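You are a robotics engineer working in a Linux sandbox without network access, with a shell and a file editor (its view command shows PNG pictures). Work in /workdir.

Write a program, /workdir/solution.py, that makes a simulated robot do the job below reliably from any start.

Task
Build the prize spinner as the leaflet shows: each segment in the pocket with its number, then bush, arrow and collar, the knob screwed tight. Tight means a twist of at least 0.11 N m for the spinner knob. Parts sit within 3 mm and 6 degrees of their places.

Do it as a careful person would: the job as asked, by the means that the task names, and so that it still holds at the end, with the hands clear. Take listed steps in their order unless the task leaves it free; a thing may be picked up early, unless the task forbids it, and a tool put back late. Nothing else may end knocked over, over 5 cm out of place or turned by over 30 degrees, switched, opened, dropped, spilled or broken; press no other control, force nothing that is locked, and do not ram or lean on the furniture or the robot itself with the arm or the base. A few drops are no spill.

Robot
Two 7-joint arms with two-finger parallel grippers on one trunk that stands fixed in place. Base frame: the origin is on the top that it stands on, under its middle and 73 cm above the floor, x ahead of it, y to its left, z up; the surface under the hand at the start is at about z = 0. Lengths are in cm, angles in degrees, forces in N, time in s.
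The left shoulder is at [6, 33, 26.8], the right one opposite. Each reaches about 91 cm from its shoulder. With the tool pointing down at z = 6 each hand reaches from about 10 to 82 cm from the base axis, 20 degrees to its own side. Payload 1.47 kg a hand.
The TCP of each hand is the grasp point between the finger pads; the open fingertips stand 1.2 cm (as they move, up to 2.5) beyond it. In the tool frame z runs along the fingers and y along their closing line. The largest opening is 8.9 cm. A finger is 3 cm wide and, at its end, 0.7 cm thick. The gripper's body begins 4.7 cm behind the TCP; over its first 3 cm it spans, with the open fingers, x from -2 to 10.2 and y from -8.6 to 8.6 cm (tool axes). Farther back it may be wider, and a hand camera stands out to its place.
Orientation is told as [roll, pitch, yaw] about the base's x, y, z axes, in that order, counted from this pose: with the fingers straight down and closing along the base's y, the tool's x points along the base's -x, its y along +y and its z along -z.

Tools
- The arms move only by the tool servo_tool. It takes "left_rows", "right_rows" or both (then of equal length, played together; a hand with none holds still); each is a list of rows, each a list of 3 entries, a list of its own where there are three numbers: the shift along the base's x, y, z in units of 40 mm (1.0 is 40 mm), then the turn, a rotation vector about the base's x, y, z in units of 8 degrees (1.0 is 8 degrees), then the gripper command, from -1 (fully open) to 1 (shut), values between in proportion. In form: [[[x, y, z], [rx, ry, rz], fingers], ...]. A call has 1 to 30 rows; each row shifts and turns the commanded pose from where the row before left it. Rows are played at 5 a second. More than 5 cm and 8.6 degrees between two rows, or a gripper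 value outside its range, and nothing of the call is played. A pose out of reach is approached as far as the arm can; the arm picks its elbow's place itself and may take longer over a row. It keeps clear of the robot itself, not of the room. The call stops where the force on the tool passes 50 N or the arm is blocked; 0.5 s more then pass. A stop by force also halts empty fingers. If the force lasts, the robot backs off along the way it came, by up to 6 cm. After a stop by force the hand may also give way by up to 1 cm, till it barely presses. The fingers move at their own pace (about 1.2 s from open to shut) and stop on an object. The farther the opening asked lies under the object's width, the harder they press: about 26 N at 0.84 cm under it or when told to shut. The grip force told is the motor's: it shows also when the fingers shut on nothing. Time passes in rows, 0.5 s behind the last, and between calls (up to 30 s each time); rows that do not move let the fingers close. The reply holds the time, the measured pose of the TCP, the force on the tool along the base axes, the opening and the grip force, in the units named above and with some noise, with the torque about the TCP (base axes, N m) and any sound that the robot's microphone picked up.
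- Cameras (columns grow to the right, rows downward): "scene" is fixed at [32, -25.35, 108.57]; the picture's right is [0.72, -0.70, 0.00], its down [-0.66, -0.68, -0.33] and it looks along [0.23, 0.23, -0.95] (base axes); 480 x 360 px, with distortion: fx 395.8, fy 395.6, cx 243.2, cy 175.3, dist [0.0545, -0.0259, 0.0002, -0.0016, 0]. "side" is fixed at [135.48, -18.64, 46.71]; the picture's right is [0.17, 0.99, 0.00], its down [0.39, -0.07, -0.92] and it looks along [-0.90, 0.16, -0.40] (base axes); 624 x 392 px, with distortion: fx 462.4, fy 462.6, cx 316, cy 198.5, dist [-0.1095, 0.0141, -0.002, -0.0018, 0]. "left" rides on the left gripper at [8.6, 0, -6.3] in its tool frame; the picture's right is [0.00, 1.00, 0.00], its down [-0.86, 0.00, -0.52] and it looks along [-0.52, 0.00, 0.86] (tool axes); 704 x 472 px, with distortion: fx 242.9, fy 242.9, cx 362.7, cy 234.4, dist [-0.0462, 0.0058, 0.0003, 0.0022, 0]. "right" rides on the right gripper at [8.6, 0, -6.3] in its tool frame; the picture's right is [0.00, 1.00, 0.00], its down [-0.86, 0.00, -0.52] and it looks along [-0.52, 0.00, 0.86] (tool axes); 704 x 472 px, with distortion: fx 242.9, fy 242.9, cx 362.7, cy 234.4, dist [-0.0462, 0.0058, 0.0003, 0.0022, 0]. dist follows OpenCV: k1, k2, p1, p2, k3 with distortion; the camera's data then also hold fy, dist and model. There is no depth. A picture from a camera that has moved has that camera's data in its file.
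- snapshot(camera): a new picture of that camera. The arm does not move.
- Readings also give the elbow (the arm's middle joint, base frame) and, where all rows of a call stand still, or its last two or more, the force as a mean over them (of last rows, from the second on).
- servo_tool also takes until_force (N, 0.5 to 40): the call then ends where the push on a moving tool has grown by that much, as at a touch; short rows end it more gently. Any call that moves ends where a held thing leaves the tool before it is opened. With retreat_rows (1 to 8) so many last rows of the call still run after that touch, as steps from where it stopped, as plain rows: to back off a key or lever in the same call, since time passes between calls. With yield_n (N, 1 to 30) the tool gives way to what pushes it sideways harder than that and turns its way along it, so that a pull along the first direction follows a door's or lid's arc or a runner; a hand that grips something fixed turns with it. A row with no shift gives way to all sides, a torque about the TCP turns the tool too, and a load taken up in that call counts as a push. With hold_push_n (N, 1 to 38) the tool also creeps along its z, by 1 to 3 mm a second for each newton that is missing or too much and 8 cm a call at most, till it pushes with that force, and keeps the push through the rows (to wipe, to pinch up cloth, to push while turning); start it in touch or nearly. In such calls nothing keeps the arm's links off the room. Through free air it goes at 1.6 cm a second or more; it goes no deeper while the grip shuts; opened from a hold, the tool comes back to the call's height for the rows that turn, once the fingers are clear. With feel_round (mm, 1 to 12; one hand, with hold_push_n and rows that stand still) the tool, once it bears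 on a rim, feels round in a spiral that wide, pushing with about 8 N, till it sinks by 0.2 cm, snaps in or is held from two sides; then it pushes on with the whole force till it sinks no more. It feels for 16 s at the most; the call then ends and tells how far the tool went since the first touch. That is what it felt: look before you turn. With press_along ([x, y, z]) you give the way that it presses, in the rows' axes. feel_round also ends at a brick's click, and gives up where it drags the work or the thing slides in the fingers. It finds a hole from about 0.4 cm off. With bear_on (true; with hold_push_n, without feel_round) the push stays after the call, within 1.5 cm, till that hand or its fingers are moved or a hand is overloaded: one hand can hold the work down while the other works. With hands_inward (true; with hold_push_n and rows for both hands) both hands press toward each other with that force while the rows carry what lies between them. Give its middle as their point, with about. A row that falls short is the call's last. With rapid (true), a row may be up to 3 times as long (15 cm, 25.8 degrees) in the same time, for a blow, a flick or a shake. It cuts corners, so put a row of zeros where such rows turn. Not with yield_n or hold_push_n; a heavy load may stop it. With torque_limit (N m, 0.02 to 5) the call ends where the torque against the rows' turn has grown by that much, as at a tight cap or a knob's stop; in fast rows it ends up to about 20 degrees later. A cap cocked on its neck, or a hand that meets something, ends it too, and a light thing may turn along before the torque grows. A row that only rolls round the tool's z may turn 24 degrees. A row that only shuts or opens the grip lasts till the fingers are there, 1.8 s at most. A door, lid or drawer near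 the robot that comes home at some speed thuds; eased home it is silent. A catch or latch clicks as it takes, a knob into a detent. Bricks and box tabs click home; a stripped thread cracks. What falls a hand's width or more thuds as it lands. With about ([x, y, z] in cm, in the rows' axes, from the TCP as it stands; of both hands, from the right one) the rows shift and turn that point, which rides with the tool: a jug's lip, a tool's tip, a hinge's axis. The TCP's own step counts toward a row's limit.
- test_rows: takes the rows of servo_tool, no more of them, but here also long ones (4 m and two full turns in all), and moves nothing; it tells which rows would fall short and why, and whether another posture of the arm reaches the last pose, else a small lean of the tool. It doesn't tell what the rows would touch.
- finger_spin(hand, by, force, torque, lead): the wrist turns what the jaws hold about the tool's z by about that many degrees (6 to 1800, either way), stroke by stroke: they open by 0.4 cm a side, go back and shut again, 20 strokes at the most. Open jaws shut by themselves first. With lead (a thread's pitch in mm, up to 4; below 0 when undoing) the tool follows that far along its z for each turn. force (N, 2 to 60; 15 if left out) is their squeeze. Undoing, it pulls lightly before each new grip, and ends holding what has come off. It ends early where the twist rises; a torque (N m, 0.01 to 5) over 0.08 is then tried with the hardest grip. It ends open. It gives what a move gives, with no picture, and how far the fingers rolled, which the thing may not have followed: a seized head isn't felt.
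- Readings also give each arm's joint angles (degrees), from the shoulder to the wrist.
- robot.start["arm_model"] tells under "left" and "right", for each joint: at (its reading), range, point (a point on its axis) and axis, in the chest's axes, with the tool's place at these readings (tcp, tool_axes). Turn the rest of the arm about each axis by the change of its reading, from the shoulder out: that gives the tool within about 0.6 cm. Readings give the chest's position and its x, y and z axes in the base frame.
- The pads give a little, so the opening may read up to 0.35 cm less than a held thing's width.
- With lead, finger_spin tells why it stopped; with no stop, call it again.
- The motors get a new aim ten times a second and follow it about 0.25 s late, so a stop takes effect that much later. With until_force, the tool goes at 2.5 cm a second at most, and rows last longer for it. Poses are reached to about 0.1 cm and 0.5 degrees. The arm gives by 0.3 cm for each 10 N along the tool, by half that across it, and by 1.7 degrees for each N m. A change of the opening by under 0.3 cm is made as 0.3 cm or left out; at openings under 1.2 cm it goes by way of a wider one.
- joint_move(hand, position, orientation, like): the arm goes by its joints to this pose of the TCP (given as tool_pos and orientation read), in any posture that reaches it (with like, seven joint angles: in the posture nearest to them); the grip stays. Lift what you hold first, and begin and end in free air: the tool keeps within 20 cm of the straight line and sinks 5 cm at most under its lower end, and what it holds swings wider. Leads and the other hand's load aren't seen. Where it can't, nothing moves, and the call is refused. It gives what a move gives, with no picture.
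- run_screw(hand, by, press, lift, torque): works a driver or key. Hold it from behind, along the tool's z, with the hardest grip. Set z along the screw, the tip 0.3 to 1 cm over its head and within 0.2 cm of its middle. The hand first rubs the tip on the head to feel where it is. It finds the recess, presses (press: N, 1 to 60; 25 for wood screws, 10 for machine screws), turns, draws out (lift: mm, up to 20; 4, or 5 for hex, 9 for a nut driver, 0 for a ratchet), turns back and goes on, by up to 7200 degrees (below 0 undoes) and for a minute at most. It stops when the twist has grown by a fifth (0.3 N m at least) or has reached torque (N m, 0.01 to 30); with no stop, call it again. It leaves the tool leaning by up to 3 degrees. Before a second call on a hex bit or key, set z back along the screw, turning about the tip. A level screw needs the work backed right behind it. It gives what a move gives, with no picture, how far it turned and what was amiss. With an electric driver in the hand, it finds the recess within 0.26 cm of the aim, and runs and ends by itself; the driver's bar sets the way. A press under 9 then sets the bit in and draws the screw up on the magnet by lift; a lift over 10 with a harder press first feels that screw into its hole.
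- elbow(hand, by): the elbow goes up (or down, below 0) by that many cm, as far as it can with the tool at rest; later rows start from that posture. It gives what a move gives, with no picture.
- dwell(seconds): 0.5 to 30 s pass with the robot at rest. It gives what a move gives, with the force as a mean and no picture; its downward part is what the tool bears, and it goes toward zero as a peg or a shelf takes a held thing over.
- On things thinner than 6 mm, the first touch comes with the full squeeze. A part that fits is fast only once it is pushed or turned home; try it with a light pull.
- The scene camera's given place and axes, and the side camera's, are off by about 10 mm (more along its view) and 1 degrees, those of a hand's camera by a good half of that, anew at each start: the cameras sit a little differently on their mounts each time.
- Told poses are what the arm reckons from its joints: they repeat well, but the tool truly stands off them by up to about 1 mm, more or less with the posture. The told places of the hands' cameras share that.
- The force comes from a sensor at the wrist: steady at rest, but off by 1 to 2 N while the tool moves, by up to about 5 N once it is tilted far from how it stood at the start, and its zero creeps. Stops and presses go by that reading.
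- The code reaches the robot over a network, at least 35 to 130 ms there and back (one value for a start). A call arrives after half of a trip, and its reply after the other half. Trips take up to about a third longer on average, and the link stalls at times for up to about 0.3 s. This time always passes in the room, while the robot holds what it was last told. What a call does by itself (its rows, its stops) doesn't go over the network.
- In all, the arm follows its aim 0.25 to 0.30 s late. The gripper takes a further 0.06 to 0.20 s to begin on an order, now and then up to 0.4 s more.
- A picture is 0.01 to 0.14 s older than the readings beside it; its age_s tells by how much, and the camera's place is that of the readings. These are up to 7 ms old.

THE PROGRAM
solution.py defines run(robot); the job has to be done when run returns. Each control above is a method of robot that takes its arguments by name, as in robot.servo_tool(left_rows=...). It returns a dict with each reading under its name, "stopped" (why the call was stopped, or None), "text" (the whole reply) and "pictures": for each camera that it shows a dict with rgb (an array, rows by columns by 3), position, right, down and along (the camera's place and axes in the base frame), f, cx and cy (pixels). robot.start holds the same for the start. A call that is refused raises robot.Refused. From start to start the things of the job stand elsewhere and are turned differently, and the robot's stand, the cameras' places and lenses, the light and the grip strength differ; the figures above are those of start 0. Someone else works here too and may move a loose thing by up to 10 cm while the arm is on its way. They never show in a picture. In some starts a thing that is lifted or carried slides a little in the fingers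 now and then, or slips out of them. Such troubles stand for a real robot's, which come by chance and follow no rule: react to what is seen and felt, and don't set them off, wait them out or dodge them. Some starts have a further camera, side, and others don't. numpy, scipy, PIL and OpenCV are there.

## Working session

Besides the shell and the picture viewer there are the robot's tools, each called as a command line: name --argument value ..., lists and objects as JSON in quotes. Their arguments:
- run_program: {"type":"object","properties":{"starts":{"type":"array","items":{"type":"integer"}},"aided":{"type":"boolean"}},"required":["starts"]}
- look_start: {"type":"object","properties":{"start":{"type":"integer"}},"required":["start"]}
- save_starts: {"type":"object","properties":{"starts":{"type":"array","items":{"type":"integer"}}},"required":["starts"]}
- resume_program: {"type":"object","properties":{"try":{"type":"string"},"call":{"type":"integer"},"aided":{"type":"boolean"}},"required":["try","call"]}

Start 0 reads:
clock: 0.0
left_tool_pos: [40.68, 22.1, 29.28]
left_orientation: [0.0, 0.0, 0.0]
left_ft_force: [0.0, 0.0, 0.0]
left_torque: [0.0, 0.0, 0.0]
left_width: 8.88
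left_gripper_force: 0.1
left_joint angles: [37.4, -23.5, -16.7, 128.2, -6.8, 74.6, -156.1]
left_elbow: [1.3, 38.51, 55.71]
right_tool_pos: [37.65, -10.79, 32.07]
right_orientation: [0.0, 0.0, 0.0]
right_ft_force: [0.0, 0.0, 0.0]
right_torque: [0.0, 0.0, 0.0]
right_width: 8.88
right_gripper_force: 0.0
right_joint angles: [48.3, -18.4, -11.2, 120.0, -3.6, 78.2, -141.6]
right_elbow: [3.91, -36.9, 56.21]
chest position: [0.01, 0.0, 26.8]
chest axes: [[1.0, 0.0, 0.0], [0.0, 1.0, 0.0], [0.0, 0.0, 1.0]]
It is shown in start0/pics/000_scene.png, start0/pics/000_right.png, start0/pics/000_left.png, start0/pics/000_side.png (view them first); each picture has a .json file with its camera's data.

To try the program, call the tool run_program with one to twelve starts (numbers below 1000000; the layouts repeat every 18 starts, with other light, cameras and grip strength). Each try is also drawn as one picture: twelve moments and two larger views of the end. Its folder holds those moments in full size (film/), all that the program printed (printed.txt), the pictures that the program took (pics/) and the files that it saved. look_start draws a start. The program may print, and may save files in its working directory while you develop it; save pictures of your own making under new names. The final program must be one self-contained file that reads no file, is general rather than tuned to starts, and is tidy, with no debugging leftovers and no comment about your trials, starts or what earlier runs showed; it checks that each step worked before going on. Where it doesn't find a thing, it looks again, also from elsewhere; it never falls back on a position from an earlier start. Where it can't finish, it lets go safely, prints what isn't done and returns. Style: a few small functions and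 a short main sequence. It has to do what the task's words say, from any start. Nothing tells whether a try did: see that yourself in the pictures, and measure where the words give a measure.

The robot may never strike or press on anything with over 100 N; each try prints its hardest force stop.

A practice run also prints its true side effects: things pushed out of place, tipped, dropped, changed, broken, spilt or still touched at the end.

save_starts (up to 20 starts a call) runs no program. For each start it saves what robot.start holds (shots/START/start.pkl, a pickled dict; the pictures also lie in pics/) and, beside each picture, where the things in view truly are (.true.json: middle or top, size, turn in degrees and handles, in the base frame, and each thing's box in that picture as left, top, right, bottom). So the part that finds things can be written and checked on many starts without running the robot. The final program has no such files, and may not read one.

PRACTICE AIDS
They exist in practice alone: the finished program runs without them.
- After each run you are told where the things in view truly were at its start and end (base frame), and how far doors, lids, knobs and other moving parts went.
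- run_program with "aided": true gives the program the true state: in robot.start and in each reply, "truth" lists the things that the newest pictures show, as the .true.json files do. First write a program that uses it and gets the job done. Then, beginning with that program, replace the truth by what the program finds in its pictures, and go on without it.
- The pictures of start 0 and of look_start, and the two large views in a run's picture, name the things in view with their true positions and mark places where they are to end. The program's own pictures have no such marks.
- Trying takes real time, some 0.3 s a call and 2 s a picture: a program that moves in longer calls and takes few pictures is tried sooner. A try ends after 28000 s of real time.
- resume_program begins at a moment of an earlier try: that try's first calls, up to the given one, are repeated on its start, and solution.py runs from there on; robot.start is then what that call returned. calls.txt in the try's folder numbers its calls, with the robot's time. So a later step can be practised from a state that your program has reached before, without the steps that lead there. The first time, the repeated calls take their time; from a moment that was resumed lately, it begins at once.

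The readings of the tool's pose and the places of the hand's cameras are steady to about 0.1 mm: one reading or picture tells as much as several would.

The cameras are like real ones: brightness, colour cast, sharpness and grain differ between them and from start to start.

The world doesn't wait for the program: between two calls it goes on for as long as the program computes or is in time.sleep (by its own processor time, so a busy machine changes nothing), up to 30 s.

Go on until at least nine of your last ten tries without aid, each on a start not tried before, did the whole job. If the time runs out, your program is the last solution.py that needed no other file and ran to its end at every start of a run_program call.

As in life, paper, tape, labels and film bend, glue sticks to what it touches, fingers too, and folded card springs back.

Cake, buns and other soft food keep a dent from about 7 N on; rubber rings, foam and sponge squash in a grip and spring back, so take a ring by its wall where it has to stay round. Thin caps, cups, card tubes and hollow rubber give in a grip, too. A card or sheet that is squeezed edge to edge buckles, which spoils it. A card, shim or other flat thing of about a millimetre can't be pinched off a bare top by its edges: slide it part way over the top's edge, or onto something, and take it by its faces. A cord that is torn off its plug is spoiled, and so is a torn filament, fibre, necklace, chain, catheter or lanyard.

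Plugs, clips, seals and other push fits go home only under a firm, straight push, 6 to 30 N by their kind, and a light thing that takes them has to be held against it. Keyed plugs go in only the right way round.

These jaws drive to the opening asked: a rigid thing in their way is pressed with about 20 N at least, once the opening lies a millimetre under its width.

```bash
cd /workdir; ls -laR . | head -50; cat start0/pics/*.json; nproc; free -g; python3 -V
```

```text
.:
total 16
drwxr-xr-x  4 agent agent 4096 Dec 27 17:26 .
drwxr-xr-x 22 root  root  4096 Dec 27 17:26 ..
drwxr-xr-x  2 agent agent 4096 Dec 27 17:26 pics
drwxr-xr-x  3 agent agent 4096 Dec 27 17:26 start0

./pics:
total 8
drwxr-xr-x 2 agent agent 4096 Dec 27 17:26 .
drwxr-xr-x 4 agent agent 4096 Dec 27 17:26 ..

./start0:
total 12
drwxr-xr-x 3 agent agent 4096 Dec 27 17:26 .
drwxr-xr-x 4 agent agent 4096 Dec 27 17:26 ..
drwxr-xr-x 2 agent agent 4096 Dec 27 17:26 pics

./start0/pics:
total 1716
drwxr-xr-x 2 agent agent   4096 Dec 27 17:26 .
drwxr-xr-x 3 agent agent   4096 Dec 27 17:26 ..
-rw-r--r-- 1 agent agent    271 Jan  1  1970 000_left.json
-rw-r--r-- 1 agent agent 497756 Jan  1  1970 000_left.png
-rw-r--r-- 1 agent agent    270 Jan  1  1970 000_right.json
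-rw-r--r-- 1 agent agent 543398 Jan  1  1970 000_right.png
-rw-r--r-- 1 agent agent    275 Jan  1  1970 000_scene.json
-rw-r--r-- 1 agent agent 299694 Jan  1  1970 000_scene.png
-rw-r--r-- 1 agent agent    275 Jan  1  1970 000_side.json
-rw-r--r-- 1 agent agent 381717 Jan  1  1970 000_side.png
{"position": [32.17, 22.07, 35.57], "right": [-0.0003, 1.0, 0.0012], "down": [0.8555, -0.0004, 0.5177], "along": [0.5177, 0.0012, -0.8555], "f": 242.9, "cx": 362.7, "cy": 234.4, "fy": 242.9, "dist": [-0.0462, 0.0058, 0.0003, 0.0022, 0], "model": "radial", "age_s": 0.115}{"position": [29.01, -10.8, 38.36], "right": [-0.0002, 1.0, 0.0001], "down": [0.8556, 0.0001, 0.5176], "along": [0.5176, 0.0002, -0.8556], "f": 242.9, "cx": 362.7, "cy": 234.4, "fy": 242.9, "dist": [-0.0462, 0.0058, 0.0003, 0.0022, 0], "model": "radial", "age_s": 0.123}{"position": [32.0, -25.35, 108.57], "right": [0.7184, -0.6956, 0.0], "down": [-0.6578, -0.6793, -0.3255], "along": [0.2264, 0.2338, -0.9455], "f": 395.8, "cx": 243.2, "cy": 175.3, "fy": 395.6, "dist": [0.0545, -0.0259, 0.0002, -0.0016, 0], "model": "radial", "age_s": 0.111}{"position": [135.48, -18.64, 46.71], "right": [0.1701, 0.9854, 0.0], "down": [0.3909, -0.0675, -0.9179], "along": [-0.9046, 0.1561, -0.3967], "f": 462.4, "cx": 316.0, "cy": 198.5, "fy": 462.6, "dist": [-0.1095, 0.0141, -0.002, -0.0018, 0], "model": "radial", "age_s": 0.111}2
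               total        used        free      shared  buff/cache   available
Mem:               3           0           3           0           0           3
Swap:              0           0           0
Python 3.13.15
```

View /workdir/start0/pics/000_scene.png

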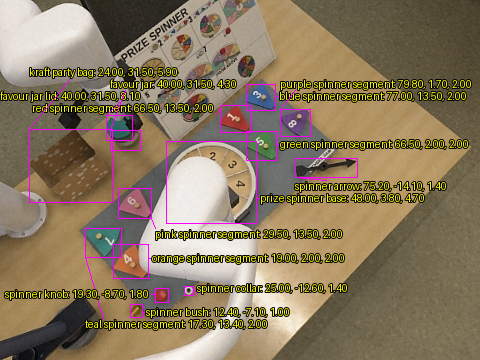

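View /workdir/start0/pics/000_right.png

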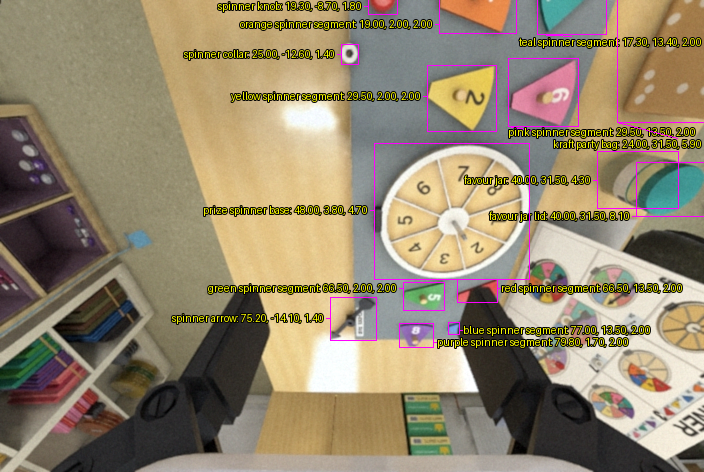

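View /workdir/start0/pics/000_left.png

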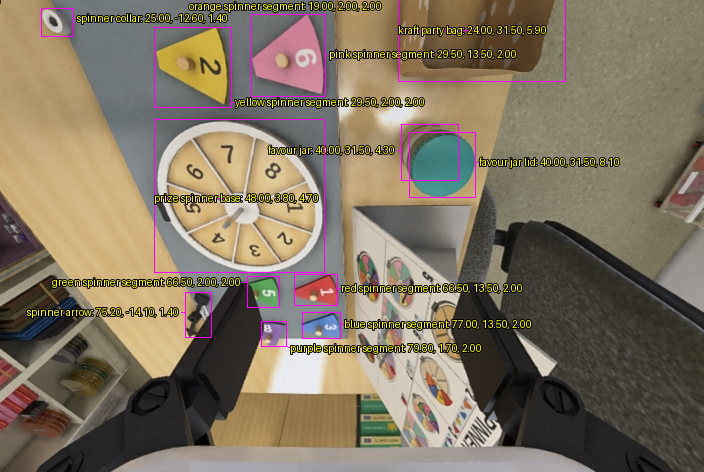

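View /workdir/start0/pics/000_side.png

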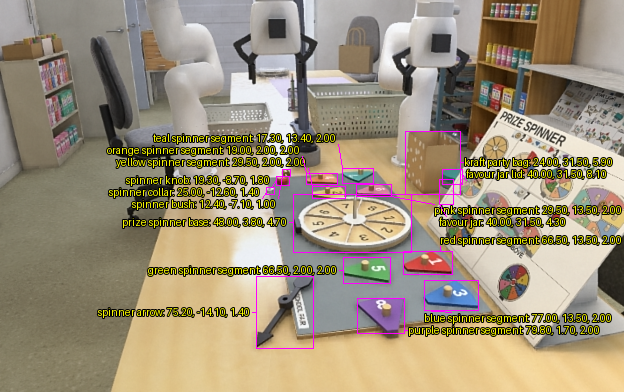

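save_starts --starts '[0,1,2,3,4,5,6,7,8,9,10,11,12,13,14,15,16,17]'

```text
shots/0: start.pkl, pics/000_scene.true.json, pics/000_right.true.json, pics/000_left.true.json, pics/000_side.true.json
shots/1: start.pkl, pics/000_scene.true.json, pics/000_right.true.json, pics/000_left.true.json, pics/000_side.true.json
shots/2: start.pkl, pics/000_scene.true.json, pics/000_right.true.json, pics/000_left.true.json, pics/000_side.true.json
shots/3: start.pkl, pics/000_scene.true.json, pics/000_right.true.json, pics/000_left.true.json, pics/000_side.true.json
shots/4: start.pkl, pics/000_scene.true.json, pics/000_right.true.json, pics/000_left.true.json, pics/000_side.true.json
shots/5: start.pkl, pics/000_scene.true.json, pics/000_right.true.json, pics/000_left.true.json, pics/000_side.true.json
shots/6: start.pkl, pics/000_scene.true.json, pics/000_right.true.json, pics/000_left.true.json, pics/000_side.true.json
shots/7: start.pkl, pics/000_scene.true.json, pics/000_right.true.json, pics/000_left.true.json, pics/000_side.true.json
shots/8: start.pkl, pics/000_scene.true.json, pics/000_right.true.json, pics/000_left.true.json, pics/000_side.true.json
shots/9: start.pkl, pics/000_scene.true.json, pics/000_right.true.json, pics/000_left.true.json, pics/000_side.true.json
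shots/10: start.pkl, pics/000_scene.true.json, pics/000_right.true.json, pics/000_left.true.json, pics/000_side.true.json
shots/11: start.pkl, pics/000_scene.true.json, pics/000_right.true.json, pics/000_left.true.json, pics/000_side.true.json
shots/12: start.pkl, pics/000_scene.true.json, pics/000_right.true.json, pics/000_left.true.json, pics/000_side.true.json
shots/13: start.pkl, pics/000_scene.true.json, pics/000_right.true.json, pics/000_left.true.json, pics/000_side.true.json
shots/14: start.pkl, pics/000_scene.true.json, pics/000_right.true.json, pics/000_left.true.json, pics/000_side.true.json
shots/15: start.pkl, pics/000_scene.true.json, pics/000_right.true.json, pics/000_left.true.json, pics/000_side.true.json
shots/16: start.pkl, pics/000_scene.true.json, pics/000_right.true.json, pics/000_left.true.json, pics/000_side.true.json
shots/17: start.pkl, pics/000_scene.true.json, pics/000_right.true.json, pics/000_left.true.json, pics/000_side.true.json
```

```bash
cd /workdir; ls -R shots/0; cat shots/0/pics/000_scene.true.json; echo; cat shots/0/pics/000_side.true.json; echo; python3 -c "
import pickle
d=pickle.load(open('shots/0/start.pkl','rb'))
for k,v in d.items():
    if k=='pictures':
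        for c,p in v.items(): print(c,{kk:(vv if kk!='rgb' else vv.shape) for kk,vv in p.items()})
    else: print(k,v)
"; pip list 2>/dev/null
```

```text
shots/0:
pics
start.pkl

shots/0/pics:
000_left.json
000_left.png
000_left.true.json
000_right.json
000_right.png
000_right.true.json
000_scene.json
000_scene.png
000_scene.true.json
000_side.json
000_side.png
000_side.true.json
{"time_s": 0.0, "things": [{"name": "red spinner segment", "centre": [66.5, 13.5, 2.0], "size": [8.0, 8.2, 2.2], "yaw": 6.0, "tilt": 0, "foot_top_z": [0.9, 3.1], "box": [220, 105, 250, 132]}, {"name": "yellow spinner segment", "centre": [29.5, 2.0, 2.0], "size": [8.0, 8.2, 2.2], "yaw": -8.0, "tilt": 0, "foot_top_z": [0.9, 3.1]}, {"name": "blue spinner segment", "centre": [77.0, 13.5, 2.0], "size": [8.0, 8.2, 2.2], "yaw": 4.0, "tilt": 0, "foot_top_z": [0.9, 3.1], "box": [246, 84, 275, 110]}, {"name": "orange spinner segment", "centre": [19.0, 2.0, 2.0], "size": [8.0, 8.2, 2.2], "yaw": 7.0, "tilt": 0, "foot_top_z": [0.9, 3.1], "box": [113, 244, 148, 278]}, {"name": "green spinner segment", "centre": [66.5, 2.0, 2.0], "size": [8.0, 8.2, 2.2], "yaw": -5.0, "tilt": 0, "foot_top_z": [0.9, 3.1], "box": [246, 131, 276, 160]}, {"name": "pink spinner segment", "centre": [29.5, 13.5, 2.0], "size": [8.0, 8.2, 2.2], "yaw": 8.0, "tilt": 0, "foot_top_z": [0.9, 3.1], "box": [118, 188, 151, 218]}, {"name": "teal spinner segment", "centre": [17.3, 13.4, 2.0], "size": [8.0, 8.2, 2.2], "yaw": -158.0, "tilt": 0, "foot_top_z": [0.9, 3.1], "box": [85, 228, 121, 257]}, {"name": "purple spinner segment", "centre": [79.8, 1.7, 2.0], "size": [8.0, 8.2, 2.2], "yaw": 88.0, "tilt": 0, "foot_top_z": [0.9, 3.1], "box": [280, 109, 310, 136]}, {"name": "spinner bush", "centre": [12.4, -7.1, 1.0], "size": [2.2, 2.2, 2.2], "yaw":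 -85.0, "tilt": 90, "foot_top_z": [-0.4, 2.5], "box": [130, 304, 142, 317]}, {"name": "spinner arrow", "centre": [75.2, -14.1, 1.4], "size": [18.0, 3.0, 1.4], "yaw": -32.0, "tilt": 8, "foot_top_z": [-0.2, 3.0], "box": [295, 158, 357, 177]}, {"name": "spinner collar", "centre": [25.0, -12.6, 1.4], "size": [2.0, 2.0, 1.0], "yaw": -112.0, "tilt": 0, "foot_top_z": [0.9, 1.9], "box": [184, 286, 193, 295]}, {"name": "spinner knob", "centre": [19.3, -8.7, 1.8], "size": [3.2, 3.0, 1.8], "yaw": 101.0, "tilt": 0, "foot_top_z": [0.9, 2.8], "box": [155, 288, 168, 302]}, {"name": "favour jar lid", "centre": [40.0, 31.5, 8.1], "size": [7.1, 7.1, 1.4], "yaw": 180.0, "tilt": 0, "foot_top_z": [7.4, 8.8], "box": [106, 115, 132, 140]}, {"name": "favour jar", "centre": [40.0, 31.5, 4.3], "size": [7.2, 7.1, 8.5], "yaw": -180.0, "tilt": 0, "foot_top_z": [0.0, 8.5], "box": [110, 130, 140, 150]}, {"name": "kraft party bag", "centre": [24.0, 31.5, 5.9], "corners": [[17.5, 35.8, 0.1], [17.5, 27.2, 13.1], [30.5, 27.2, 13.1], [30.5, 35.7, 3.4]], "top_z": 13.1, "box": [29, 129, 112, 202]}, {"name": "prize spinner base", "centre": [48.0, 3.8, 4.7], "size": [24.4, 25.4, 7.6], "yaw": 0.0, "tilt": 0, "foot_top_z": [0.9, 8.5], "box": [166, 141, 256, 223]}]}
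{"time_s": 0.0, "things": [{"name": "red spinner segment", "centre": [66.5, 13.5, 2.0], "size": [8.0, 8.2, 2.2], "yaw": 6.0, "tilt": 0, "foot_top_z": [0.9, 3.1], "box": [403, 251, 452, 274]}, {"name": "yellow spinner segment", "centre": [29.5, 2.0, 2.0], "size": [8.0, 8.2, 2.2], "yaw": -8.0, "tilt": 0, "foot_top_z": [0.9, 3.1], "box": [312, 186, 345, 198]}, {"name": "blue spinner segment", "centre": [77.0, 13.5, 2.0], "size": [8.0, 8.2, 2.2], "yaw": 4.0, "tilt": 0, "foot_top_z": [0.9, 3.1], "box": [424, 280, 478, 310]}, {"name": "orange spinner segment", "centre": [19.0, 2.0, 2.0], "size": [8.0, 8.2, 2.2], "yaw": 7.0, "tilt": 0, "foot_top_z": [0.9, 3.1], "box": [306, 173, 337, 184]}, {"name": "green spinner segment", "centre": [66.5, 2.0, 2.0], "size": [8.0, 8.2, 2.2], "yaw": -5.0, "tilt": 0, "foot_top_z": [0.9, 3.1], "box": [343, 257, 390, 283]}, {"name": "pink spinner segment", "centre": [29.5, 13.5, 2.0], "size": [8.0, 8.2, 2.2], "yaw": 8.0, "tilt": 0, "foot_top_z": [0.9, 3.1], "box": [356, 184, 391, 196]}, {"name": "teal spinner segment", "centre": [17.3, 13.4, 2.0], "size": [8.0, 8.2, 2.2], "yaw": -158.0, "tilt": 0, "foot_top_z": [0.9, 3.1], "box": [342, 168, 373, 183]}, {"name": "purple spinner segment", "centre": [79.8, 1.7, 2.0], "size": [8.0, 8.2, 2.2], "yaw": 88.0, "tilt": 0, "foot_top_z": [0.9, 3.1], "box": [357, 298, 404, 333]}, {"name": "spinner bush", "centre": [12.4, -7.1, 1.0], "size": [2.2, 2.2, 2.2], "yaw": -85.0, "tilt": 90, "foot_top_z": [-0.4, 2.5], "box": [282, 169, 290, 176]}, {"name": "spinner arrow", "centre": [75.2, -14.1, 1.4], "size": [18.0, 3.0, 1.4], "yaw": -32.0, "tilt": 8, "foot_top_z": [-0.2, 3.0], "box": [256, 276, 313, 348]}, {"name": "spinner collar", "centre": [25.0, -12.6, 1.4], "size": [2.0, 2.0, 1.0], "yaw": -112.0, "tilt": 0, "foot_top_z":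 [0.9, 1.9], "box": [266, 187, 274, 194]}, {"name": "spinner knob", "centre": [19.3, -8.7, 1.8], "size": [3.2, 3.0, 1.8], "yaw": 101.0, "tilt": 0, "foot_top_z": [0.9, 2.8], "box": [276, 176, 289, 185]}, {"name": "favour jar lid", "centre": [40.0, 31.5, 8.1], "size": [7.1, 7.1, 1.4], "yaw": 180.0, "tilt": 0, "foot_top_z": [7.4, 8.8], "box": [442, 169, 462, 184]}, {"name": "favour jar", "centre": [40.0, 31.5, 4.3], "size": [7.2, 7.1, 8.5], "yaw": -180.0, "tilt": 0, "foot_top_z": [0.0, 8.5], "box": [439, 179, 453, 204]}, {"name": "kraft party bag", "centre": [24.0, 31.5, 5.9], "corners": [[17.5, 35.8, 0.1], [17.5, 27.2, 13.1], [30.5, 27.2, 13.1], [30.5, 35.7, 3.4]], "top_z": 13.1, "box": [405, 131, 460, 194]}, {"name": "prize spinner base", "centre": [48.0, 3.8, 4.7], "size": [24.4, 25.4, 7.6], "yaw": 0.0, "tilt": 0, "foot_top_z": [0.9, 8.5], "box": [293, 194, 411, 252]}]}
stopped None
text clock: 0.0
left_tool_pos: [40.68, 22.1, 29.28]
left_orientation: [0.0, 0.0, 0.0]
left_ft_force: [0.0, 0.0, 0.0]
left_torque: [0.0, 0.0, 0.0]
left_width: 8.88
left_gripper_force: 0.1
left_joint angles: [37.4, -23.5, -16.7, 128.2, -6.8, 74.6, -156.1]
left_elbow: [1.3, 38.51, 55.71]
right_tool_pos: [37.65, -10.79, 32.07]
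right_orientation: [0.0, 0.0, 0.0]
right_ft_force: [0.0, 0.0, 0.0]
right_torque: [0.0, 0.0, 0.0]
right_width: 8.88
right_gripper_force: 0.0
right_joint angles: [48.3, -18.4, -11.2, 120.0, -3.6, 78.2, -141.6]
right_elbow: [3.91, -36.9, 56.21]
chest position: [0.01, 0.0, 26.8]
chest axes: [[1.0, 0.0, 0.0], [0.0, 1.0, 0.0], [0.0, 0.0, 1.0]]
clock 0.0
left_tool_pos [40.68, 22.1, 29.28]
left_orientation [0.0, 0.0, 0.0]
left_ft_force [0.0, 0.0, 0.0]
left_torque [0.0, 0.0, 0.0]
left_width 8.88
left_gripper_force 0.1
left_joint angles [37.4, -23.5, -16.7, 128.2, -6.8, 74.6, -156.1]
left_elbow [1.3, 38.51, 55.71]
right_tool_pos [37.65, -10.79, 32.07]
right_orientation [0.0, 0.0, 0.0]
right_ft_force [0.0, 0.0, 0.0]
right_torque [0.0, 0.0, 0.0]
right_width 8.88
right_gripper_force 0.0
right_joint angles [48.3, -18.4, -11.2, 120.0, -3.6, 78.2, -141.6]
right_elbow [3.91, -36.9, 56.21]
chest position [0.01, 0.0, 26.8]
chest axes [[1.0, 0.0, 0.0], [0.0, 1.0, 0.0], [0.0, 0.0, 1.0]]
scene {'position': array([ 32.  , -25.35, 108.57]), 'right': array([ 0.7184, -0.6956,  0.    ]), 'down': array([-0.6578, -0.6793, -0.3255]), 'along': array([ 0.2264,  0.2338, -0.9455]), 'f': 395.8, 'cx': 243.2, 'cy': 175.3, 'fy': 395.6, 'dist': array([ 0.0545, -0.0259,  0.0002, -0.0016,  0.    ]), 'model': 'radial', 'age_s': 0.111, 'rgb': (360, 480, 3)}
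right {'position': array([ 29.01, -10.8 ,  38.36]), 'right': array([-2.e-04,  1.e+00,  1.e-04]), 'down': array([8.556e-01, 1.000e-04, 5.176e-01]), 'along': array([ 5.176e-01,  2.000e-04, -8.556e-01]), 'f': 242.9, 'cx': 362.7, 'cy': 234.4, 'fy': 242.9, 'dist': array([-0.0462,  0.0058,  0.0003,  0.0022,  0.    ]), 'model': 'radial', 'age_s': 0.123, 'rgb': (472, 704, 3)}
left {'position': array([32.17, 22.07, 35.57]), 'right': array([-3.0e-04,  1.0e+00,  1.2e-03]), 'down': array([ 8.555e-01, -4.000e-04,  5.177e-01]), 'along': array([ 0.5177,  0.0012, -0.8555]), 'f': 242.9, 'cx': 362.7, 'cy': 234.4, 'fy': 242.9, 'dist': array([-0.0462,  0.0058,  0.0003,  0.0022,  0.    ]), 'model': 'radial', 'age_s': 0.115, 'rgb': (472, 704, 3)}
side {'position': array([135.48, -18.64,  46.71]), 'right': array([0.1701, 0.9854, 0.    ]), 'down': array([ 0.3909, -0.0675, -0.9179]), 'along': array([-0.9046,  0.1561, -0.3967]), 'f': 462.4, 'cx': 316.0, 'cy': 198.5, 'fy': 462.6, 'dist': array([-0.1095,  0.0141, -0.002 , -0.0018,  0.    ]), 'model': 'radial', 'age_s': 0.111, 'rgb': (392, 624, 3)}
arm_model {'left': {'at': [37.4, -23.5, -16.68, 128.17, -6.85, 74.56, -156.13], 'range': [[-175.0, 175.0], [-116.0, 118.0], [-175.0, 175.0], [-3.0, 181.0], [-175.0, 175.0], [-95.0, 178.0], [-175.0, 175.0]], 'point': [[6.0, 33.0, 0.0], [6.0, 33.0, 0.0], [-3.28, 40.1, 26.87], [1.3, 38.49, 28.88], [33.74, 25.15, 27.17], [33.74, 25.15, 27.17], [40.69, 22.08, 17.47]], 'axis': [[0.0, 0.0, -1.0], [0.6074, 0.7944, 0.0], [0.3168, -0.2422, -0.9171], [0.3727, 0.9209, -0.1145], [-0.8815, 0.3899, 0.2664], [0.4046, 0.9145, 0.0005], [0.0, -0.0005, 1.0]], 'slides': [False, False, False, False, False, False, False], 'tcp': [40.68, 22.09, 2.49], 'tool_axes': [[-1.0, -0.0001, 0.0], [-0.0001, 1.0, 0.0005], [0.0, 0.0005, -1.0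]]}, 'right': {'at': [48.28, -18.38, -11.2, 119.95, -3.59, 78.15, -141.62], 'range': [[-175.0, 175.0], [-116.0, 118.0], [-175.0, 175.0], [-3.0, 181.0], [-175.0, 175.0], [-95.0, 178.0], [-175.0, 175.0]], 'point': [[6.0, -33.0, 0.0], [6.0, -33.0, 0.0], [-0.15, -39.9, 27.81], [3.86, -36.93, 29.43], [31.69, -15.51, 29.95], [31.69, -15.51, 29.95], [37.64, -10.79, 20.25]], 'axis': [[0.0, 0.0, 1.0], [-0.7464, 0.6655, 0.0], [-0.2099, -0.2354, 0.949], [-0.6095, 0.7904, 0.0612], [0.7672, 0.6076, -0.2058], [-0.6208, 0.7839, 0.0], [-0.0003, -0.0003, -1.0]], 'slides': [False, False, False, False, False, False, False], 'tcp': [37.64, -10.8, 5.27], 'tool_axes': [[-1.0, 0.0, 0.0003], [0.0, 1.0, -0.0003], [-0.0003, -0.0003, -1.0]]}}
```

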